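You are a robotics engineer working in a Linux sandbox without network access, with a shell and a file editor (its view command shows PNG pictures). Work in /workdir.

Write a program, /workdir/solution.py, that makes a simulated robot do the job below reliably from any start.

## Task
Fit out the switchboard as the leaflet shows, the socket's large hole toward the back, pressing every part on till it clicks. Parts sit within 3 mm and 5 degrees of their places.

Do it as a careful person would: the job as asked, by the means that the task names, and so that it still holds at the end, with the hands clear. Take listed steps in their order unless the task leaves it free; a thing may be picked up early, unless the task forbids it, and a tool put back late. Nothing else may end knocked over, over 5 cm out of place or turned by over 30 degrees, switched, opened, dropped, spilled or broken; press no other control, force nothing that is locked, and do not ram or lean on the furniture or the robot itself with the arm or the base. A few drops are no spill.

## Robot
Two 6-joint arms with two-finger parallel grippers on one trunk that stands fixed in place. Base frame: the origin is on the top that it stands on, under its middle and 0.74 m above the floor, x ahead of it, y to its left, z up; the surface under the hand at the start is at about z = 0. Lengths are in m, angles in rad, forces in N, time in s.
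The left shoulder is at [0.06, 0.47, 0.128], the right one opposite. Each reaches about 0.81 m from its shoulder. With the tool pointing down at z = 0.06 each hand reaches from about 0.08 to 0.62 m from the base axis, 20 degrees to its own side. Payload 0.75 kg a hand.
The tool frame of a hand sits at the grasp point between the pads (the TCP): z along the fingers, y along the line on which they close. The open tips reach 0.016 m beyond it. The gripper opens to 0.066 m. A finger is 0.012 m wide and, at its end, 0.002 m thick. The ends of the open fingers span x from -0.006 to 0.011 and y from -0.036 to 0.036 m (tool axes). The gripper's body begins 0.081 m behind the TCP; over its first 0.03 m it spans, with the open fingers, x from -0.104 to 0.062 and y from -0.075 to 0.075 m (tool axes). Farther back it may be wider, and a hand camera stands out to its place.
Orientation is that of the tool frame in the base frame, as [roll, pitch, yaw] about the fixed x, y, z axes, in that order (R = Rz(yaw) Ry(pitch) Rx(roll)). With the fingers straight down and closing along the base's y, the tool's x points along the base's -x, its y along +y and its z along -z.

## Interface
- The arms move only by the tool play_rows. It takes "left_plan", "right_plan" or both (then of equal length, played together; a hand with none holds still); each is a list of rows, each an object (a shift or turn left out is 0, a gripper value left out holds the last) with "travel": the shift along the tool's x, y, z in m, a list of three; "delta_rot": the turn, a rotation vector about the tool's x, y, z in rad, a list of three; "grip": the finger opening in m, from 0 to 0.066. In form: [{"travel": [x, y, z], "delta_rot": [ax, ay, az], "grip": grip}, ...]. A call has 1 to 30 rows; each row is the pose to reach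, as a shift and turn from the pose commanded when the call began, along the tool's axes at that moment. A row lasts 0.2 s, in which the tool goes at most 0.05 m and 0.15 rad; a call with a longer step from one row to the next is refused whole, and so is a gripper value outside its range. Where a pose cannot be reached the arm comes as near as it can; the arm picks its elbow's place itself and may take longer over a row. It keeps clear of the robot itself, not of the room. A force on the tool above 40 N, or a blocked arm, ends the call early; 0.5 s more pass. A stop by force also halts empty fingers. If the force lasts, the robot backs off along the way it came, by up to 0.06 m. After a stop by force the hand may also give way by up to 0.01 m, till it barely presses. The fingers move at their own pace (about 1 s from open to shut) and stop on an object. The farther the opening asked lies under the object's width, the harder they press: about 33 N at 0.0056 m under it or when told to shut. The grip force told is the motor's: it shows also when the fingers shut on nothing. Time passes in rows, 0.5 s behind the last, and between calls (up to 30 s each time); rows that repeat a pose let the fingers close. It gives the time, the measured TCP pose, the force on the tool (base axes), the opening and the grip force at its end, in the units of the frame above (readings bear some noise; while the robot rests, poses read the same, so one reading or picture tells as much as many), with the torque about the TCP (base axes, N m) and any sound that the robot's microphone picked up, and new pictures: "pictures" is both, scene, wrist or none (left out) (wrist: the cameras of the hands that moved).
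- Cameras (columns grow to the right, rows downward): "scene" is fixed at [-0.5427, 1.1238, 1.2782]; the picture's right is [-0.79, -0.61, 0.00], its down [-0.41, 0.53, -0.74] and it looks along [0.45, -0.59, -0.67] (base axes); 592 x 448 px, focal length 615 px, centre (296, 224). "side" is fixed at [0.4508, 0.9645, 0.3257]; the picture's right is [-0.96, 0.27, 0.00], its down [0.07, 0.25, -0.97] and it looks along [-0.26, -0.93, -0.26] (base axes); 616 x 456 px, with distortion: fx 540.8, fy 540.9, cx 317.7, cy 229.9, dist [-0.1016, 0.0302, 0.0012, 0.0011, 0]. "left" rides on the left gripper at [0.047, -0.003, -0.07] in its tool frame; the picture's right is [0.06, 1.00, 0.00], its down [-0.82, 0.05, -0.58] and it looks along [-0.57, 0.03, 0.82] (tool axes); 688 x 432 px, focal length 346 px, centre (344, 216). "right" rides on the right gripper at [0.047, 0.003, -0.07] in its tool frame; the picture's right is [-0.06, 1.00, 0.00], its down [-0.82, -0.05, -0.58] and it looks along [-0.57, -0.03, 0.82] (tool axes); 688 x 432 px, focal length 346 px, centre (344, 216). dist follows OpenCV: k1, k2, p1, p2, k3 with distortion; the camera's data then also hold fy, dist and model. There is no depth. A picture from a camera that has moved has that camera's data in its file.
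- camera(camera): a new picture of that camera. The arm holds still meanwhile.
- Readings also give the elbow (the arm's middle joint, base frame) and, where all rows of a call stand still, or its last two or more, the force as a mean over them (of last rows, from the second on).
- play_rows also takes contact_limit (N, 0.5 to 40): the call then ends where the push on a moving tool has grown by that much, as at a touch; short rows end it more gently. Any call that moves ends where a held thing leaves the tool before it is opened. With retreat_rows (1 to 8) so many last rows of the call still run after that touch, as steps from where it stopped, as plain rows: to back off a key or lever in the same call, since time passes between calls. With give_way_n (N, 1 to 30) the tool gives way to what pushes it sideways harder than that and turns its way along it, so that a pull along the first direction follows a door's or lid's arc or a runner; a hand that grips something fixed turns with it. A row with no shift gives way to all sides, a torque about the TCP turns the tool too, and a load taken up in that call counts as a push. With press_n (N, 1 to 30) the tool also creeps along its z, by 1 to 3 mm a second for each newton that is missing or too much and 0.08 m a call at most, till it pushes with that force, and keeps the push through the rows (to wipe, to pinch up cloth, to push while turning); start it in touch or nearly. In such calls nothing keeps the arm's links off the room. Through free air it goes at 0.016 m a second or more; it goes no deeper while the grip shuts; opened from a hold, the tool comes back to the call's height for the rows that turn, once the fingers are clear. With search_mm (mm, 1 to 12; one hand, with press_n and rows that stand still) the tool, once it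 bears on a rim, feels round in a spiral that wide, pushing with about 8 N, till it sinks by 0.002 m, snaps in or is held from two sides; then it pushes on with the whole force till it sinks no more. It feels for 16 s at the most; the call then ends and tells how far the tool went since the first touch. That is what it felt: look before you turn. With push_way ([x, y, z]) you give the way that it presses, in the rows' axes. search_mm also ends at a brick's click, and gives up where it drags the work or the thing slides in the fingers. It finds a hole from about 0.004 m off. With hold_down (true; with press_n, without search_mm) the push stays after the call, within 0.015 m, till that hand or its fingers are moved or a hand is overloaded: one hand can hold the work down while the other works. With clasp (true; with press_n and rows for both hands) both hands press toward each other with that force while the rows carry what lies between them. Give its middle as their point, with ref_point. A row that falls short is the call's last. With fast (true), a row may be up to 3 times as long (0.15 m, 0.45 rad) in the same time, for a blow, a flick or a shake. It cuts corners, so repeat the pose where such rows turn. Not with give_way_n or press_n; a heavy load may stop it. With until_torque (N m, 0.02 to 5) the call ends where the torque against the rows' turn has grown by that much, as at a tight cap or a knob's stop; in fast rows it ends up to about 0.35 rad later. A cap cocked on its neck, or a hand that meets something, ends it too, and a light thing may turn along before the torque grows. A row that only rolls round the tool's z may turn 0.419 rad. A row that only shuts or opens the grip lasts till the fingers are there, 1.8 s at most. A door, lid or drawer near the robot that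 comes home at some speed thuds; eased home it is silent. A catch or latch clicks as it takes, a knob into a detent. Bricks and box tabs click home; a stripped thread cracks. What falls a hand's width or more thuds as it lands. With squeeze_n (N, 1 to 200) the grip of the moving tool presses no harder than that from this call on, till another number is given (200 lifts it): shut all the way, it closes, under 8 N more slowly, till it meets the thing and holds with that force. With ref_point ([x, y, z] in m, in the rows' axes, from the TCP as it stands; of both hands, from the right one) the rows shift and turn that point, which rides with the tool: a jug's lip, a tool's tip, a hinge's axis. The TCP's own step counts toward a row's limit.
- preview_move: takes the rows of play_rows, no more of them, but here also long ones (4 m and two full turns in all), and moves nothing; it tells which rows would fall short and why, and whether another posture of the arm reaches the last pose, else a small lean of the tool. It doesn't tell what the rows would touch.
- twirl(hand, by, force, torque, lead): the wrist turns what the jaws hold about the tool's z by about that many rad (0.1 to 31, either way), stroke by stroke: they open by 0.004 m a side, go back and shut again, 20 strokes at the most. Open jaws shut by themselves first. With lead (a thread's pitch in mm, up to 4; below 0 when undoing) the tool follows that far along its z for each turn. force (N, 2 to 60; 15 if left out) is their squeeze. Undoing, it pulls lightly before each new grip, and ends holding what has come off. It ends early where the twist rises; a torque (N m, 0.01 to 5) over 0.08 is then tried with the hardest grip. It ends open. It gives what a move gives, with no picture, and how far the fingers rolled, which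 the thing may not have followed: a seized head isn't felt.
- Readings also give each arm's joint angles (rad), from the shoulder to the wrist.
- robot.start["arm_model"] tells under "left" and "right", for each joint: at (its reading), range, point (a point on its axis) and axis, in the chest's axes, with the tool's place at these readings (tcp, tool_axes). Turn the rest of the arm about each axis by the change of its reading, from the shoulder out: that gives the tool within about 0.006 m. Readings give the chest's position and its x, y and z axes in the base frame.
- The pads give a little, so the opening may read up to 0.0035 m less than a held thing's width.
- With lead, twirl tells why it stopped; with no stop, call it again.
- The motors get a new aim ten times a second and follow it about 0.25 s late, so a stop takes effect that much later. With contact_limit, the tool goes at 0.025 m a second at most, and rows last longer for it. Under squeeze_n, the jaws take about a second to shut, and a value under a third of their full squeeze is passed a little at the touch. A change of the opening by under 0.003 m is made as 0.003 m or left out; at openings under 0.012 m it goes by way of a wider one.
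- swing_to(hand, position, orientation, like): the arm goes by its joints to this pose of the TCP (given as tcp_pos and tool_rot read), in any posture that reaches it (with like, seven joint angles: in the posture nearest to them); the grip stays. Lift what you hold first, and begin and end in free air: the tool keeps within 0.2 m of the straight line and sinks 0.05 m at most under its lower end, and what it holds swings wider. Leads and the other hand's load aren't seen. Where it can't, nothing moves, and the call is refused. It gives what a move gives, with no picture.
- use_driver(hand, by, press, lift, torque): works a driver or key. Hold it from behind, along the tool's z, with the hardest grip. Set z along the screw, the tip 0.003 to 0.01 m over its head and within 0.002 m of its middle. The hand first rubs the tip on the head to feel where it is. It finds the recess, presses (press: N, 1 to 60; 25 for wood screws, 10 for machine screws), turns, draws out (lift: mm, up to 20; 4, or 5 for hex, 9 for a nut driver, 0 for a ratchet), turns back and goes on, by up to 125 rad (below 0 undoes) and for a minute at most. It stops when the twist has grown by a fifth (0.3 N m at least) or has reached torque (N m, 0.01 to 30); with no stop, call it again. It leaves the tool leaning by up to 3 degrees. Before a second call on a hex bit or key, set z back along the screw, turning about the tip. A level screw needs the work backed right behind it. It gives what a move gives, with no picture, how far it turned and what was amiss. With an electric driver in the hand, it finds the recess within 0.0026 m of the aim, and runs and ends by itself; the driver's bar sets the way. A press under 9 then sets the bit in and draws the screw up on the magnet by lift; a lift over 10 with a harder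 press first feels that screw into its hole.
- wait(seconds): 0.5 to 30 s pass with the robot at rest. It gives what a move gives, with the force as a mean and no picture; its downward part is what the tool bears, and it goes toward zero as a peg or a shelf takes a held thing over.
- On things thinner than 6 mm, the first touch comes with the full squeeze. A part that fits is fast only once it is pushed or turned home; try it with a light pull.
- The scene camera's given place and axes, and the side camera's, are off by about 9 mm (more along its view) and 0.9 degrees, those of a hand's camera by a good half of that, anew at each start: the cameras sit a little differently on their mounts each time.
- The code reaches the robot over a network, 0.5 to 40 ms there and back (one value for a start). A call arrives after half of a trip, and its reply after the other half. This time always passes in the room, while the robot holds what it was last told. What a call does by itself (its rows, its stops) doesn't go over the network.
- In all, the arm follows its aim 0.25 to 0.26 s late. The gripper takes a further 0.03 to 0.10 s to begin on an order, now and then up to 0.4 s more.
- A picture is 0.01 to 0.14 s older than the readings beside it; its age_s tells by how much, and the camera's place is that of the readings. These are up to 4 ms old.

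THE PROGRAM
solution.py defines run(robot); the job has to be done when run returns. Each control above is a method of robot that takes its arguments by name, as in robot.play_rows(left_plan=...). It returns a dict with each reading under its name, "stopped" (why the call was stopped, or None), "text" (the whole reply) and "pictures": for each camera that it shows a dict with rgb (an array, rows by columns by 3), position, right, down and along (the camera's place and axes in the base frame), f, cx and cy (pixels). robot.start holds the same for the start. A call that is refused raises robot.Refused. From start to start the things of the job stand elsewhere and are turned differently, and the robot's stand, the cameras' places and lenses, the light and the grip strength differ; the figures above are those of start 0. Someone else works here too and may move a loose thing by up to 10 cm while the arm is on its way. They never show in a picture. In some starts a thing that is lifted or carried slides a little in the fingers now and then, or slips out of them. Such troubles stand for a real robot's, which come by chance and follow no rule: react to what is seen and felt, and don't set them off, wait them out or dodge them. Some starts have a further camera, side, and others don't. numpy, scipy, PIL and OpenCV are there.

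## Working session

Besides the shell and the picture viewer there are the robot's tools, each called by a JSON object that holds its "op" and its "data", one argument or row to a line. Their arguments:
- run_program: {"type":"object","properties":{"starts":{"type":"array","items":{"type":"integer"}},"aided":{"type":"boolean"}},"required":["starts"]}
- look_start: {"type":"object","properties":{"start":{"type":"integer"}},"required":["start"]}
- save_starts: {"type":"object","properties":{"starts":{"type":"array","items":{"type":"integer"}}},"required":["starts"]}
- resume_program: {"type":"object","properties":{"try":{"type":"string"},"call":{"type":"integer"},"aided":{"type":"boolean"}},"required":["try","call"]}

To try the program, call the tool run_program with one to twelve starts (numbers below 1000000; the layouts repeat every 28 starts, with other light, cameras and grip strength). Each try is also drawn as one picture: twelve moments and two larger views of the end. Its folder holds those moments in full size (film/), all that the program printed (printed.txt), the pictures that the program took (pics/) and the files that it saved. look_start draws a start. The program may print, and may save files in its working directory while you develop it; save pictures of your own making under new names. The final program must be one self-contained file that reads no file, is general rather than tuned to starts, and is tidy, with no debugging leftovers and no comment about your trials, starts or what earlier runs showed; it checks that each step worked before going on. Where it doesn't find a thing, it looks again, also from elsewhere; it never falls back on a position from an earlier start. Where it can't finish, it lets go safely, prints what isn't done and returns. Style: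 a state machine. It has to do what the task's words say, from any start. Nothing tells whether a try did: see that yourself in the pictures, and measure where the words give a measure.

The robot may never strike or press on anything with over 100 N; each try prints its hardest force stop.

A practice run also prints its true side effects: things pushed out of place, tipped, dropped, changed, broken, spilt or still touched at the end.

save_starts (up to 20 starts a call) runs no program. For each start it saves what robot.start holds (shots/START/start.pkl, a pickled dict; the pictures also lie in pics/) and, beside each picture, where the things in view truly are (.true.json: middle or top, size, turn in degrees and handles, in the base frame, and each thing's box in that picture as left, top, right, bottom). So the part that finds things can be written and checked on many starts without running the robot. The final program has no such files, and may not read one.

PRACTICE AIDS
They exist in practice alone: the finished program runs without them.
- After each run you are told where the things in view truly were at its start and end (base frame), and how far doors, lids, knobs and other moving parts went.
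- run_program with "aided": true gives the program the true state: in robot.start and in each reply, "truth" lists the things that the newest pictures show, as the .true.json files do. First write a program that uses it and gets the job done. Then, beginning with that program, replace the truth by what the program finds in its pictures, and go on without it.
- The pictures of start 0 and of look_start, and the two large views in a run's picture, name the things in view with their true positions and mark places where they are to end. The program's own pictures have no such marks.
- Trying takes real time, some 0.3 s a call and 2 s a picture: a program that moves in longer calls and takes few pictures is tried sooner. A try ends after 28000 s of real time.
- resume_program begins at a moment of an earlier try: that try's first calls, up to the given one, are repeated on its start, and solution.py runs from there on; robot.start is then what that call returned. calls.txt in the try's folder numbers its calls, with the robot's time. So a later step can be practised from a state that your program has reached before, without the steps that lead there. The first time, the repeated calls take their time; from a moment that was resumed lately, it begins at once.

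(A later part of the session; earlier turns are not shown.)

```bash
cd /workdir/dev; cat src/50_arm.py src/35_search.py
```

```text
# ---------------------------------------------------------------- one arm

class Trouble(Exception):
    """A step did not work out."""


def down(yaw, pitch=0.0):
    """Tool axes with the fingers down; a pitch turns the hand camera toward straight down."""
    return rot(Z * yaw) @ rot(Y * (np.pi + pitch))


GIVE = np.array([3, 2.9, 3.2, 9, 9, 70]) / 1000   # how far each joint yields to 1 N m


def joint_lag(q):
    """How far a command has to lead each joint to hold it, and how much more to move it."""
    torque = gravity_torques(q)
    return (-np.array([0, 2.9, 3.2, 5, 5, 0]) * torque / 1000,
            np.array([2.5, 3.5 + 1.75 * abs(torque[1]), 8.5, 4, 5, 3.5]) / 1000)


class Arm:
    """Moves one arm to true poses in spite of its misreading, sagging and sticking joints.
    It keeps the joint angles as read (q) and as commanded (aim)."""

    def __init__(self, robot, name):
        start = robot.start
        self.robot, self.name = robot, name
        self.shoulder = (np.array(start['arm_model'][name]['point'][1]) + start['chest position']) * 1000
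        self.side = 1 if name == 'left' else -1
        self.errors = USUAL_ERRORS
        self.clicked = False
        self.note(start)
        self.aim = self.q
        picture = start['pictures'][name]
        axes = Rotation.from_matrix(np.array([picture[key] for key in ('right', 'down', 'along')]).T).as_matrix()
        self.mount = inv(self.as_read(self.q)) @ pose(np.array(picture['position']) * 1000, axes)
        self.cast = colour_cast([picture])

    def note(self, reply):
        axes = Rotation.from_euler('xyz', reply[self.name + '_tool_rot']).as_matrix()
        q = joints_for(self.shoulder, pose(np.array(reply[self.name + '_tcp_pos']) * 1000, axes))
        self.q = self.q if q is None else q
        self.opening = reply[self.name + '_opening'] * 1000
        self.force = np.array(reply[self.name + '_wrist_force'])
        heard = str(reply.get('heard'))
        self.clicked = (self.clicked or 'snap' in heard or 'click' in heard) and 'pop' not in heard
        if reply.get('heard'): log('   heard', reply['heard'])  # dev

    def as_read(self, q):
        return link_frames(self.shoulder, q)[-1]

    def tool_at(self, q):
        return true_tool(self.shoulder, q, self.errors)

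    @property
    def tool(self):
        return self.tool_at(self.q)

    def bearing(self, point):
        return np.arctan2(point[1] - self.shoulder[1], point[0] - self.shoulder[0])

    def room(self, q):
        """How far a posture is from the joints' limits, from swinging the elbow out beside the robot,
        and from folding the gripper's motor against the upper arm."""
        q, fold = q.tolist(), 1
        overhang = -300 * math.sin(q[1]) * math.sin(q[0]) * self.side + 46 * abs(math.cos(q[0]))
        if q[2] > 2.1 and abs(q[5]) > 1.2:
            frames = link_frames(self.shoulder, q)
            fold = (np.hypot(*carry(inv(frames[1]) @ frames[-1], GRIP_MOTOR)[:2]) - 172) / 300
        return min((128 - overhang) / 150, fold, 2 * (1.2 - q[1]), (q[2] - 0.35) / 2, 1.9 - abs(q[3]),
                   q[4] - 0.3, 2.18 - q[4], 3.0 - abs(q[5]))

    def room_at(self, T, opening=None):
        """The same for a tool pose; the hand also has to stay off the arm's foot."""
        q = joints_for(self.shoulder, T)
        if q is None:
            return -1
        q, foot = q - self.errors[:6], 1
        if apart(T[:, 3], self.shoulder) < 250:
            hand = carry(self.as_read(q), hand_points(round(opening or self.opening))[:, :3])
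            x, y, z = (hand - (*self.shoulder[:2], 60)).T
            foot = (np.hypot(np.maximum(np.hypot(x, y) - 68, 0), z).min() - 46) / 150
        return min(self.room(q), foot)

    def above(self, T, height):
        """A pose straight over T; beside the arm's foot, back along the fingers instead."""
        return moved(T, height * (-T[:3, 2] if apart(T[:, 3], self.shoulder) < 185 else Z))

    def joints(self, T):
        """The joint readings at which the tool truly is at T."""
        if self.room_at(T) < -0.02:
            raise Trouble(f'the {self.name} arm does not reach there')
        q = joints_for(self.shoulder, T)
        return q - misreading(q, self.errors)

    def drawn_in(self, q, share):
        """A posture on the way from q to one with the hand upright, high, at an easy distance and off the trunk."""
        easy = joints_for(self.shoulder, pose(self.shoulder + (300, 0, 110), down(0)))
        return q + share * (np.r_[np.clip(q[0], -1, 1), easy[1:5], q[5]] - q)

    def route(self, start, end, pace=30):
        """Joint angles from start to end, about `pace` mm apart, the tool's height changing evenly."""
        first, last = self.as_read(start), self.as_read(end)
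        swing = abs(end - start)
        count = int(max(swing @ (600, 600, 500, 200, 200, 0) / 50, np.linalg.norm(gap(first, last)[:3]) / pace,
                        (swing[[0, 3, 4, 5]].sum() + abs((end - start)[1:3].sum())) / 0.125)) + 1
        steps = []
        for share in np.arange(1, count + 1) / count:
            q = start + (end - start) * share
            T = self.as_read(q)
            T[2, 3] = first[2, 3] + (last[2, 3] - first[2, 3]) * share
            level = joints_for(self.shoulder, T)
            steps.append(q if level is None or level[2] < 0.35 or self.room(level) < min(self.room(q), 0) else level)
        return steps

    def play(self, aims, grip=None):
        """Commands these joint angles, with rows in between where they lie far apart."""
        poses = [self.as_read(self.aim)]
        for aim in aims:
            step = gap(poses[-1], self.as_read(aim))
            count = int(max(np.linalg.norm(step[:3]) / 48, np.linalg.norm(step[3:]) / 0.145)) + 1
            poses += [moved(poses[-1], *(step * (k + 1) / count).reshape(2, 3)) for k in range(count)]
        fingers = {} if grip is None else {'grip': min(grip, WIDE) / 1000}
        for first in range(0, len(poses) - 1, 30):
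            steps = [inv(poses[first]) @ T for T in poses[first + 1:first + 31]]
            rows = [{'travel': (T[:3, 3] / 1000).tolist(), 'delta_rot': rotvec(T[:3, :3]).tolist(), **fingers}
                    for T in steps]
            reply = self.robot.play_rows(**{self.name + '_plan': rows})
            self.note(reply)
            if reply['stopped'] or 'out of reach' in reply['text']:
                log('   STOP', reply['stopped'], reply['text'][:400])  # dev
                self.aim = self.q
                raise Trouble(f'the {self.name} arm was stopped')
        self.aim = aims[-1]

    def follow(self, path, grip=None):
        """Leads the joints along a path, each command ahead of it by what the joint lags."""
        hold, slip = joint_lag(self.q)
        aims, reached, lead = [], self.q, np.clip(self.aim - self.q - hold, -2 * slip, 2 * slip)
        for q in path:
            hold, slip = joint_lag(q)
            way = np.sign(q - reached) * (abs(q - reached) > 0.0012)
            stiff = (way * lead > slip) & (abs(q - self.q) < 0.015)
            lead, reached = np.where((way == 0) | stiff, lead, way * slip), np.where(way == 0, reached, q)
            aims.append(reached + hold + lead)
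        before = (self.q, self.aim)  # dev
        self.play(aims + aims[-1:], grip)
        moves(self.name, *before, path, aims, self.q)  # dev

    def go(self, T, within=np.inf, pace=30, grip=None):
        """Moves the tool to a pose nearby, and corrects it a few times if it isn't within so many mm."""
        for _ in range(4):
            self.follow(self.route(self.q, self.joints(T), pace), grip)
            miss = gap(self.tool, T)
            if np.linalg.norm(miss * (1, 1, 0.4, 0, 0, 0)) < within:
                break

    def rise(self, height, pace=15):
        """Up as far as the arm can, by that much at most."""
        for share in (1, 0.75, 0.5, 0.25):
            if self.room_at(self.above(self.tool, height * share)) > -0.02:
                return self.go(self.above(self.tool, height * share), pace=pace)

    def bear_down(self, T, force):
        """Leads the tool down to T, and loads the joints so that it pushes straight down with so many N."""
        q = self.joints(T)
        *frames, tool = link_frames(self.shoulder, q)
        torque = np.array([np.cross(tool[:3, 3] - frame[:3, 3], -Z * force / 1000) @ frame[:3, :3] @ axis
                           for frame, (axis, _) in zip(frames, LINKS)])
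        hold, slip = joint_lag(q)
        way = np.clip((self.joints(moved(T, -Z)) - q) / 0.0006, -1, 1)
        self.play([q + hold + way * slip + GIVE * torque] * 2)

    def relax(self):
        self.play([self.q + joint_lag(self.q)[0]] * 2)

    def grip(self, opening):
        self.play([self.aim] * 2, opening)

    def reset_aim(self):
        """Makes the commanded pose known again; the hand has to be in free air."""
        aim = self.q + joint_lag(self.q)[0]
        T = self.as_read(aim)
        self.note(self.robot.swing_to(hand=self.name, position=(T[:3, 3] / 1000).tolist(),
                                      orientation=Rotation.from_matrix(T[:3, :3]).as_euler('xyz').tolist()))
        self.aim = aim

    def picture(self):
        return self.robot.camera(camera=self.name)['pictures'][self.name]

    def view(self):
        view = View(self.picture(), self.tool @ self.mount, self.cast)
        cover_fingers(view, self.tool, self.opening)
        return view

    def viewpoints(self, point, distance, yaw, pitch):
        """Tool poses whose camera has a point at that distance, clear of the fingers; the nearest
        to the given yaw and pitch first."""
        changes = itertools.product(range(-180, 180, 15), range(-40, 41, 5))
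        for more_yaw, more_pitch in sorted(changes, key=lambda c: np.hypot(c[0] / 3, c[1])):
            axes = down(yaw + more_yaw * DEG, pitch + more_pitch * DEG)
            T = pose(point - axes @ (self.mount[:3, 3] + distance * (rot(-Y * 18 * DEG) @ Z)), axes)
            if self.room_at(T) > 0.03:
                yield T


def nudge(window, shape, T, steps, axes=(X, Y, Z)):
    """Turns a shape about its middle, step by step, as long as it matches the window better."""
    best = window.match(shape, T)
    for step, axis in itertools.product(steps, axes):
        for sign in (1, -1):
            spin = pose(shape.middle) @ turn(axis * step * sign) @ pose(-shape.middle)
            tried = window.match(shape, best[2] @ spin)
            if tried[0] > best[0]:
                best = tried
                break
    return best


def find_box(view, guess, shape):
    """The box's pose in a view, searched for widely round the guess; None if it isn't seen."""
    window = Window(view, guess[:3, 3], 260, 0.4)
    tries = [window.match(shape, moved(guess, Z * rise, Z * yaw * DEG))
             for yaw in range(-40, 41, 5) for rise in (-20, 0, 20)]
    best, best_met = None, 0.55
    for _, _, T in sorted(tries, key=lambda found: -found[0])[:4]:
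        T = nudge(window, shape, T, (4 * DEG, 2 * DEG))[2]
        T = fit_edges(shape, T, [view], (20, 20, 20, 5, 5, 5), 16)[0]
        for pockets in (0, -1, 1):
            found, met = fit_edges(shape, T @ pose(X * pockets * PITCH), [view], (9, 9, 9, 3, 3, 3), 6)
            if met > best_met:
                best, best_met = found, met
        if best_met > 0.75:
            break
    log('   find_box %.2f' % best_met)  # dev
    return best


@dataclass(eq=False)
class Sighting:
    kind: str
    T: np.ndarray
    score: float      # how well its colours fit, in mm2
    share: float      # and as a share of the best possible
    met: float = 0.0  # the share of its edges met in a near view
    failures: int = 0   # tries to pick it up

    @property
    def middle(self):
        return carry(self.T, SHAPES[self.kind].middle)


KEY_COLOURS = {'main': 'red', 'switch': 'white', 'bell': 'white', 'neon': 'black', 'base': 'black', 'regulator': 'grey',
               'socket': 'ivory', 'knob': 'black', 'carrier': 'white', 'frame': 'gold'}


@cache
def rests(kind):
    """A part's axes when it stands upright, and when it lies on a side, on its face, on an end."""
    side, end = np.radians((90, 90) if kind in ('knob', 'carrier', 'frame') else (84, 77))
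    return [np.eye(3), rot(Y * side), rot(Y * np.pi), rot(X * end)][:1 if kind == 'frame' else 4]


def ways_to_lie(kinds, fallen):
    """Each kind with the ways in which it is looked for; one that has fallen may lie in any way."""
    ways = [(kind, rest) for kind in sorted(set(kinds)) for rest in rests(kind)[:4 if kind in fallen else 2]]
    leaning = [rot(Y * 16 * DEG), rot(X * 35 * DEG)] if 'frame' in kinds and 'frame' in fallen else []
    return ways + [('frame', axes) for axes in leaning]


def laid(kind, rest, yaw, point):
    """A part's pose with its middle over a point on the ground."""
    shape, R = SHAPES[kind], rot(Z * yaw * DEG) @ rest
    return pose(point - np.r_[R[:2] @ shape.middle, (shape.corners @ R[2]).min()], R)


def resting_poses(kind, rest, point):
    """The same at all headings that look different."""
    last = 360 if abs(rest[2, 2]) < 0.99 or kind == 'socket' else 1 if kind == 'knob' else 180
    return [laid(kind, rest, yaw, point) for yaw in range(0, last, 6 if kind == 'frame' else 18)]


def explanations(view, point, ways, slide, expected=None):
    """The best ways to explain by its colours what the view shows round a point on the ground."""
    tries, windows = [], {}
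    for kind, rest in ways:
        large = kind == 'frame'
        if large not in windows:
            windows[large] = Window(view, point + Z * 12, *((150, 0.6, 3 * slide) if large else (48, 0.8, slide)))
        window = windows[large]
        if (window.gain(PALETTE.index(KEY_COLOURS[kind])) > 0.3).sum() >= 80 * window.per_mm ** 2:
            matches = (window.match(SHAPES[kind], T) for T in resting_poses(kind, rest, point))
            tries.append((*max(matches, key=lambda match: match[0]), kind))
    found = []
    for rank, (_, _, T, kind) in enumerate(sorted(tries, key=lambda match: -match[0])):
        if rank < 3 or kind == expected:
            steps = np.array((3, 1.5) if kind == 'frame' else (12, 8, 4)) * DEG
            score, share, T = nudge(windows[kind == 'frame'], SHAPES[kind], T, steps)
            found.append(Sighting(kind, T, score, share))
    return sorted(found, key=lambda part: -part.score)


def spots(view, weight, blur, level):
    """The points on the ground under the peaks of a map of the picture, highest first."""
    small = cv2.resize(weight * (view.blind == 0), None, fx=0.5, fy=0.5, interpolation=cv2.INTER_AREA)
    sigma = blur * view.focal / view.camera[2, 3] / 2
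    smooth = cv2.GaussianBlur(small, (0, 0), sigma, borderType=cv2.BORDER_CONSTANT)
    rows, columns = np.nonzero((smooth == ndimage.maximum_filter(smooth, int(3 * sigma) + 1)) & (smooth > level))
    order = np.argsort(-smooth[rows, columns])
    return [view.point_at((2 * columns[k], 2 * rows[k]), 15) - Z * 12 for k in order]


def find_parts(view, ways, within):
    """The loose parts that a view shows at points that pass the test `within`. Each clear find is
    left out of the view, so that its neighbours stand out."""
    found, tried, blind = [], [], view.blind.copy()
    gold = view.likeness[PALETTE.index('gold')]
    for large, weight, blur, level in [(True, gold, 30, 0.06)] + 2 * [(False, (1 - view.ground) * (1 - 0.7 * gold), 7, 0.5)]:
        for point in spots(view, weight, blur, level):
            if not within(point) or not large and any(apart(point, other) < 12 for other in tried):
                continue
            tried += [] if large else [point]
            for part in explanations(view, point, [way for way in ways if (way[0] == 'frame') == large], 30)[:1]:
                if part.share > 0.25 and within(part.middle):
                    found.append(part)
                    if part.share > 0.5 or large and part.share > 0.35:
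                        view.cover_shape(SHAPES[part.kind], part.T)
    view.blind = blind
    return distinct(found)


def same_thing(a, b):
    if a.kind == b.kind == 'frame':
        return (abs(carry(inv(a.T), b.middle)[:2]) < (140, 45)).all()
    return 'frame' not in (a.kind, b.kind) and apart(a.middle, b.middle) < 20


def distinct(sightings):
    """Of several sightings of one thing, the best."""
    kept = []
    for one in sorted(sightings, key=lambda part: -part.score):
        if not any(same_thing(other, one) for other in kept):
            kept.append(one)
    return kept


def spun(T, angle):
    return T @ turn(Z * angle)


def settled(part):
    """The pose that a part has if it lies flat on level ground; None if it is far from any such."""
    for rest, way in itertools.product(rests(part.kind), (1, -1)):
        up = part.T[:3, :3] @ (rest[2] * (way, way, 1))
        if up[2] > np.cos(28 * DEG):
            axes = rot(unit(np.cross(up, Z)) * np.arccos(min(up[2], 1))) @ part.T[:3, :3]
            return pose(part.middle, axes) @ pose(-SHAPES[part.kind].middle)
    return None


def refine(view, part):
    """A part's likely poses, fitted to its edges in a near view, each with its merit."""
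    shape = SHAPES[part.kind]
    window = Window(view, part.middle, 110 if part.kind == 'frame' else 40, 1.5, 4)
    for T in (spun(part.T, k * np.pi / 2) for k in range({'socket': 4, 'regulator': 2}.get(part.kind, 1))):
        fits = [(1.0, fit) for fit in edge_fits(shape, T, [view], (4, 4, 4, 10, 10, 6), 16)]
        flat = settled(Sighting(part.kind, T, 0, 0))
        if flat is not None:
            fits += [(1.15, fit) for fit in edge_fits(shape, flat, [view], (3, 3, 3, 0.3, 0.3, 5))]
        for weight, (_, T, met) in fits:
            score, share, _ = window.match(shape, T)
            if met > 0.45 and share > 0.12:
                yield weight * score * met * explained(shape, T, view) ** 0.7, Sighting(part.kind, T, score, share, met)


def examine(view, point, ways, seen, possible):
    """What a near view shows at the point where a part was seen, judged by both colours and edges;
    None if nothing fits."""
    fits = [(merit * (1.1 if part.kind == seen.kind else 1), part)
            for rough in [seen, *explanations(view, point, ways, 16, seen.kind)] if rough.share > 0.1
            for merit, part in refine(view, rough) if possible(part)]
    log('   examine', *{p.kind + ' t%.0f' % round(tilt(p.T) / DEG, -1): '%s t%.0f %.0f %.2f;' % (p.kind, tilt(p.T) / DEG, m, p.met) for m, p in sorted(fits, key=lambda f: f[0])[-25:]}.values())  # dev
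    return max(fits, key=lambda fit: fit[0], default=(0, None))[1]


def find_strays(view, kind, points):
    """The likeliest poses, each with its merit, for a part that has fallen near one of these points."""
    ways = ways_to_lie([kind], [kind])
    rough = distinct([part for point in points for part in explanations(view, point, ways, 30)])
    return [fit for part in rough[:4] for fit in refine(view, part)]


def askew(change, axes):
    """Whether a turn is one that parallel pads, closing along the second of these axes, would not allow."""
    return np.linalg.norm(np.cross(change[3:], axes[:, 1])) > 4 * DEG


def find_held(view, shape, T, axes, doubt):
    """A part in the fingers: its pose, and the share of its edges met. It is taken to be within some
    mm (doubt) of T, and square to the pads, unless it clearly isn't."""
    def merit(fit):
        change = gap(T, fit[1])
        stayed = 1 / (1 + (np.linalg.norm(change[:3]) / doubt) ** 4)
        return explained(shape, fit[1], view) * fit[2] * (1 + stayed * (0.15 + 0.2 / (1 + np.linalg.norm(change[3:] / DEG) ** 2)))

    starts = [(moved(T, spin=axes[:, 1] * pitch * DEG), free) for pitch, free in ((0, 0.12), (0, 4), (-12, 4), (12, 4))]
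    fits = [fit for start, free in starts for fit in edge_fits(shape, start, [view], (2, 0.4, 1.5, 0.25, free, 0.25), 14, axes)]
    fits += [fit for fit in edge_fits(shape, T, [view], (3, 2, 3, 8, 8, 8), 20, axes) if askew(gap(T, fit[1]), axes)]
    return max(fits, key=merit)[1:]


def recognise(view, kind, T):
    """Which of the parts of this size the view shows at T, and whether it is turned against T."""
    window = Window(view, carry(T, SHAPES[kind].middle), SHAPES[kind].size.max(), 1.5, 1)
    ways = [(other, quarters) for other in SHAPES if (SHAPES[other].size[:2] == SHAPES[kind].size[:2]).all()
            for quarters in range(4 if other == 'socket' else 1)]
    return max(ways, key=lambda way: window.match(SHAPES[way[0]], spun(T, way[1] * np.pi / 2))[0] + 50 * (way == (kind, 0)))
```

```bash
cd /workdir; grep -n "TROUBLE\|LOST\|strays\|peck" runs/028_start56/notes.txt | head -80; tail -5 runs/028_start56/printed.txt
```

```text
45:[92] TROUBLE the main has left the fingers
47:[94]    LOST at [259.2 323.6  91.8]
69:[123]    peck [-0.5 -0.3] [-0.6  0.6 10.1] from [-0.7 -0.4 18.6 -0.2 -0.   0. ] [ 1.1 -0.7  4. ]
95:[151] TROUBLE dropped
97:[153]    LOST at [ 308.3 -104.1   98.1]
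162:[251]    peck [-0.5 -0.3] [ 0.  -0.  10.8] from [-0.1 -0.3 19.9  1.5 -0.1 -0. ] [ 0.6 -0.5  4. ]
185:[276] TROUBLE the neon has left the fingers
187:[278]    LOST at [256.5 193.8  91.2]
211:[313]    peck [-0.5 -0.3] [ 0.  -0.  10.1] from [-1.4  1.2 15.3  1.9  0.4  0. ] [ 1.4 -2.5  4.4]
235:[341] TROUBLE dropped
237:[343]    LOST at [316.3 -50.1 145.3]
242:[353]    strays []
244:[355]    strays []
246:[357]    strays []
294:[420]    peck [ 0.5 -0.3] [-0.6  0.1 12. ] from [-0.2 -1.3 17.7  1.3  0.3 -0.1] [0.8 1.5 2.4]
300:[429]    peck [ 0.7 -0.7] [ 1.3  1.  14. ] from [-0.1 -1.4 18.9  1.2  0.  -0.1] [ 2.   1.5 13.1]
305:[435]    peck [ 0.5 -1.1] [-0.7 -0.6 11.1] from [-0.4 -1.2 20.2  1.6  0.1 -0.1] [1.  2.6 4.2]
338:[476]    peck [ 0.5 -0.3] [-10.7   2.2  37.3] from [ 1.5  6.9 38.8  3.7 -1.7  0.3] [-0.6  1.6 25.7]
345:[488]    peck [ 1. -1.] [-10.7   3.3  39.2] from [ 2.5  7.5 40.2  4.2 -1.7  0.1] [-0.1  2.3 28.6]
352:[500]    peck [ 1.8 -1.4] [-10.    3.   39.7] from [ 1.4  6.  40.3  3.8 -1.6  0.2] [-3.4 -0.7 25.4]
359:[512]    peck [ 2.  -1.9] [-8.2  2.8 40.4] from [ 1.5  4.6 40.6  3.8 -1.5 -0. ] [-5.3 -4.8 23.4]
391:[560]    peck [ 0.5 -0.3] [-10.8   0.5  36.8] from [-0.2  6.  38.1  3.5 -1.4  0.6] [-2.8 -0.1 24.3]
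398:[572]    peck [ 1.1 -0.5] [-11.    3.4  38.9] from [ 2.6  7.  40.   4.1 -1.6  0.1] [-1.4  1.1 24.8]
405:[584]    peck [ 1.5 -0.9] [-9.5  3.8 39.8] from [ 2.6  6.6 40.4  4.  -1.8 -0. ] [-2.9 -0.9 24.2]
427:[616] TROUBLE the regulator has left the fingers
429:[618]    LOST at [ 173.8 -115.1   86.4]
454:[654]    peck [ 0.5 -0.3] [-11.8   1.6  36. ] from [ 1.2  8.3 38.   3.9 -1.6  0.4] [-2.3  1.  23.5]
461:[666]    peck [ 1.1 -0.9] [-8.5  2.3 39.6] from [ 1.2  5.5 40.1  4.  -1.7 -0.1] [-4.8 -4.9 25.6]
468:[678]    peck [ 1.6 -1.6] [-8.8  2.4 39.3] from [ 1.6  6.1 39.7  4.  -1.8  0. ] [-4.2 -4.4 22.7]
475:[690]    peck [ 2.  -1.9] [-7.1  1.7 39.9] from [ 0.8  4.  40.6  4.  -1.5 -0.3] [-6.2 -6.1 25.5]
505:[732]    peck [ 0.5 -0.3] [-9.2  2.3 36.1] from [ 1.6  5.9 37.3  3.8 -1.3  0.1] [-3.3 -2.2 23.5]
512:[744]    peck [ 1.  -0.9] [-10.5   2.3  38.8] from [ 1.2  6.7 40.2  4.1 -1.2  0. ] [-1.   2.5 24.2]
542:[786]    peck [ 0.5 -0.3] [-6.3  1.  38.6] from [-0.   3.8 38.9  3.5 -1.5  0.4] [-4.1 -3.9 26.6]
549:[798]    peck [ 0.9 -0.5] [-8.9  2.4 39.2] from [ 1.4  3.8 40.   3.7 -1.5 -0.4] [-2.6 -2.7 27.5]
556:[810]    peck [ 1.6 -1. ] [-10.3   3.6  39. ] from [ 2.   6.2 39.8  4.1 -1.4 -0. ] [-0.4  1.6 28.4]
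563:[822]    peck [ 2.  -1.7] [-9.1  4.5 40.1] from [ 3.2  6.4 40.5  4.1 -1.6 -0.3] [-2.7 -2.2 25.4]
570:[834]    peck [ 2. -2.] [-8.5  4.2 40.3] from [ 2.7  5.2 40.6  3.9 -1.7  0. ] [-4.1 -3.3 25.3]
601:[878]    peck [ 0.5 -0.3] [-11.7   2.4  37.5] from [ 1.8  8.9 38.7  4.2 -1.8  0.5] [ 1.6  5.4 28.9]
608:[890]    peck [ 1.2 -0.9] [-9.5  2.7 39.2] from [ 1.5  5.4 40.3  3.8 -1.6 -0.2] [-2.5  0.  26.6]
615:[902]    peck [ 1.8 -1.5] [-8.   2.  39.4] from [ 0.7  4.1 39.9  3.8 -1.7  0.2] [-3.6 -2.5 24.6]
622:[914]    peck [ 2.  -1.9] [-7.2  2.7 39.9] from [ 1.4  4.9 40.3  3.9 -1.9 -0.4] [-7.2 -6.8 24.3]
652:[955]    peck [ 0.5 -0.3] [-10.6   1.3  37.8] from [ 0.3  7.7 38.7  4.1 -1.7  0.6] [-3.   0.2 26. ]
659:[967]    peck [ 1.2 -0.9] [-10.6   2.8  39.4] from [ 1.2  6.1 40.3  4.  -1.2  0. ] [-1.4  1.2 28. ]
666:[979]    peck [ 1.8 -1.3] [-8.1  3.4 39.8] from [ 2.3  5.4 40.5  4.1 -1.7  0.1] [-2.8 -0.7 27. ]
673:[991]    peck [ 2.  -1.8] [-6.9  4.1 39.7] from [ 2.9  5.4 40.1  4.2 -1.8  0. ] [-5.2 -3.8 25.9]
680:[1003]    peck [ 2.  -1.9] [-6.8  3.2 40.2] from [ 1.6  4.  40.4  4.  -1.6  0.1] [-6.2 -6.2 24.2]
710:[1046]    peck [ 0.5 -0.3] [-8.8  3.4 39.2] from [ 2.5  5.9 40.   3.8 -1.6 -0. ] [-0.7  1.5 31.1]
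717:[1058]    peck [ 0.9 -0.9] [-8.4  2.5 39.8] from [ 1.5  5.1 40.4  3.8 -1.4  0.1] [-1.9 -0.2 29.1]
724:[1070]    peck [ 1.2 -1.5] [-9.4  3.3 39.6] from [ 2.   6.3 40.1  4.2 -1.2 -0.1] [-2.2 -0.2 27.4]
731:[1082]    peck [ 2.  -1.8] [-9.1  2.6 39.8] from [ 1.   4.8 40.2  3.7 -1.4 -0.4] [-2.  -1.2 25.6]
738:[1094]    peck [ 2. -2.] [-7.3  3.5 40.2] from [ 2.6  5.4 40.6  4.2 -1.4 -0.6] [-3.8 -2.6 26.3]
769:[1121] TROUBLE the right arm was stopped
771:[1123]    LOST at [ 179.2 -122.6   86.8]
796:[1160]    peck [ 0.5 -0.3] [-8.8  1.8 38.9] from [ 0.4  5.3 39.5  3.4 -1.4 -0.2] [-1.3 -0.4 29.3]
803:[1172]    peck [ 0.8 -1. ] [-6.7  2.9 40.1] from [ 1.9  5.  40.3  3.8 -1.6 -0.1] [-4.5 -6.6 25.3]
810:[1184]    peck [ 1.4 -1.4] [-7.2  2.9 39.7] from [ 2.3  5.6 40.2  4.3 -1.3  0. ] [-3.2 -3.7 26.8]
817:[1196]    peck [ 1.8 -1.8] [-7.4  2.6 40. ] from [ 1.1  3.6 40.6  3.7 -1.6 -0.1] [-3.5 -4.2 26.6]
824:[1208]    peck [ 2. -2.] [-7.6  3.6 40. ] from [ 2.1  4.7 40.6  3.9 -1.7  0. ] [-2.8 -2.4 26.9]
831:[1220]    peck [ 2. -2.] [-6.1  2.9 40. ] from [ 2.2  4.8 40.3  4.3 -1.6 -0.1] [-6.7 -6.3 24.1]
838:[1232]    peck [ 2. -2.] [-6.8  2.8 39.9] from [ 1.7  4.9 39.8  4.1 -1.5  0. ] [-4.9 -5.1 25.1]
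868:[1275]    peck [ 0.5 -0.3] [-7.8  2.7 38.7] from [ 1.8  5.2 39.3  3.7 -1.5  0.4] [-1.1 -0.1 31.5]
875:[1287]    peck [ 1.  -0.8] [-5.9  2.5 39.9] from [ 1.7  3.8 40.5  4.  -1.2 -0.5] [-5.5 -6.4 25.5]
882:[1299]    peck [ 1.5 -1.3] [-8.3  3.1 39.4] from [ 2.5  5.  40.   3.8 -1.3 -0. ] [-0.6 -1.8 30.6]
889:[1311]    peck [ 2. -2.] [-5.3  1.4 39.4] from [ 0.3  2.9 40.   3.8 -1.4  0. ] [-6.4 -7.2 26.9]
896:[1323]    peck [ 2. -2.] [-7.9  2.8 39.8] from [ 1.1  3.3 40.5  3.7 -1.5  0.1] [-1.6 -2.5 29.6]
903:[1335]    peck [ 2. -2.] [-7.9  2.8 40.5] from [ 2.1  5.1 41.   4.1 -1.7  0.1] [-4.1 -3.5 26.7]
910:[1347]    peck [ 2. -2.] [-7.   3.1 40.4] from [ 1.6  3.5 40.2  3.8 -1.4 -0.8] [-5.8 -5.2 24.1]
941:[1393]    peck [ 0.5 -0.3] [-8.7  4.1 39.7] from [ 3.1  6.6 39.9  4.  -1.6  0.2] [-0.5  0.2 31.5]
948:[1405]    peck [ 1.  -0.9] [-7.   3.5 39.9] from [ 2.4  4.2 40.4  3.7 -1.4 -0.4] [-3.4 -5.4 30. ]
955:[1417]    peck [ 1.6 -1.6] [-8.8  3.9 39.4] from [ 3.3  6.  39.8  4.  -1.6 -0. ] [ 1.4  1.4 29.9]
962:[1429]    peck [ 2. -2.] [-6.5  3.1 39.7] from [ 1.3  3.  40.   3.6 -1.5 -0.3] [-3.4 -4.7 28.7]
969:[1441]    peck [ 2. -2.] [-6.9  3.5 39.5] from [ 2.   4.  39.9  3.8 -1.6  0.2] [-4.3 -4.5 27.4]
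976:[1453]    peck [ 2. -2.] [-8.   4.2 40.4] from [ 3.5  6.1 40.5  4.4 -1.5 -0.5] [-3.2 -2.2 27.2]
983:[1465]    peck [ 2. -2.] [-7.6  3.1 40.3] from [ 2.1  5.6 40.6  4.1 -1.6 -0.1] [-5.1 -4.6 26.4]
990:[1477]    peck [ 2. -2.] [-8.4  4.3 40.1] from [ 2.9  5.8 40.5  3.9 -1.3 -0.6] [-2.9 -3.1 25.5]
step 2: dropped
step 3: the neon has left the fingers
step 4: dropped
step 5: the regulator has left the fingers
step 5: the right arm was stopped
```

```bash
cd /workdir/dev; cat v1.py; cat q42.py; sed -n 228,250p ../runs/028_start56/notes.txt; python3 v1.py 028_start56 352 354 356
```

```text
from data import *
run=sys.argv[1];ims=[]
for c in map(int,sys.argv[2:]):
    v=getview(run,c);s=state(run,c+1);b=s['bench'];B=board(tuple(b['done']));items=[];H=s['f']['hold']
    if H is not None:
        S=SHAPES[s['part']['kind']];v.screens=[(B,b['box'])];im=draw(v,[(S,v.arm.tool@H,'')],1.4);v.screens=[];v.cover_shape(S,v.arm.tool@H)
    else: im=draw(v,[(SHAPES[p['kind']],p['T'],p['kind']) for p in s['loose']],1.4)
    im=draw(v,[(B,b['box'],'')],1.4,im);cv2.putText(im,str(c),(5,20),0,.7,(0,255,255));ims.append(im)
grid(ims,2)
from data import *
def load(run,call):
    d=state(run,call);f=Fitter.__new__(Fitter);vars(f).update(d['f']);f.arms=[]
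    for v in d['arms']: a=Arm.__new__(Arm);vars(a).update(v);f.arms.append(a)
    f.arm=f.arms[d['arm']];f.bench=Bench([a.shoulder for a in f.arms]);vars(f.bench).update(d['bench']);f.bench.loose=[Sighting(**v) for v in d['loose']]
    f.part=f.bench.loose[d['index']] if d['index'] is not None else d['part'] and Sighting(**d['part']);f.grasp=d['grasp'] and Grasp(**d['grasp'])
    f.planner=f.part and Planner(f.bench,f.arms,f.part,f.step,f.shunned);return f
if __name__=='__main__':
    f=load(sys.argv[1],int(sys.argv[2]));P=f.planner
    print([(p.kind,p.middle.round(),round(p.share,2),round(p.met,2)) for p in f.bench.loose])
    print('here',P.costs(f.part.T).min(1),'finishing',P.finishing.min(1))
[332]    second look [-0.   1.6  0.5  0.2 -0.   0. ] 0.84
[335]    at grasp [-1.5 -0.5 -0.9  0.1 -0.   0.1] 59.0
[336]    width 43.9 45.0
[337] == CARRY 3 switch right t=617 wall=817
[338]    hold [-1.6 -0.1  0.4 -0.  -0.1  0. ] 0.99 | true switch [-2.   1.2 -1.3] t0 y-90
[338] == ALIGN 3 switch right t=0 wall=818
[341]    FORCED DROP switch 0.0 [316.3 -50.1 145.3] tilt 2
[341] TROUBLE dropped
[341] == RECOVER 3 switch right t=623 wall=826
[343]    LOST at [316.3 -50.1 145.3]
[343] == SEARCH 3 switch right t=626 wall=828
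[351]    loose frame(378,405 t1 0.55) frame(382,-361 t5 0.52) socket(258,260 t4 0.75) regulator(257,-306 t12 0.76) switch(402,-158 t84 0.77) bell(253,-193 t4 0.67) switch(356,148 t0 0.75) switch(241,366 t87 0.81) carrier(354,240 t79 0.66) knob(168,-385 t4 0.81)
[351] == SEARCH_BOX 3 switch right t=0 wall=847
[353]    box [-0.1 -0.6 -1.   0.1  0.1  0.3] 0.91
[353]    strays []
[355]    box [ 1.9  0.7 -5.  -0.2 -0.2  0.1] 0.97
[355]    strays []
[357]    box [-1.2 -1.3 -1.2  0.1  0.3 -0.1] 0.92
[357]    strays []
[357] == CHOOSE 3 switch right t=0 wall=871
[357] == INSPECT 3 switch right t=0 wall=871
[360]    examine bell t84 44583 0.60; switch t84 47302 0.62; bell t91 45825 0.61; switch t103 105731 0.91; bell t104 92617 0.90;
[360]    close switch [ 404.4 -158.9   13. ] tilt 103 share 0.70 met 0.91 | true switch [-3.4  4.9 -0. ] t104 y-9Traceback (most recent call last):
  File "/workdir/dev/v1.py", line 4, in <module>
    v=getview(run,c);s=state(run,c+1);b=s['bench'];B=board(tuple(b['done']));items=[];H=s['f']['hold']
  File "/workdir/dev/data.py", line 53, in getview
    n,k,r=getlog(run)[call];h=k['camera'];s=state(run,call);a=Arm.__new__(Arm);vars(a).update(s['arms'][h=='right']);a.note(reading(run,call))
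                              ~^^^^^^^^^^
KeyError: 'camera'
```

```bash
cd /workdir/dev; grep -n camera ../runs/028_start56/calls.txt | sed -n 1,400p | awk -F: '{print $2}' | awk '$1>=350 && $1<=360'; python3 v1.py 028_start56 353 355 357
```

```text
351 641.9 s camera
353 648.6 s camera
355 653.6 s camera
357 660.3 s camera
360 668.9 s camera
```

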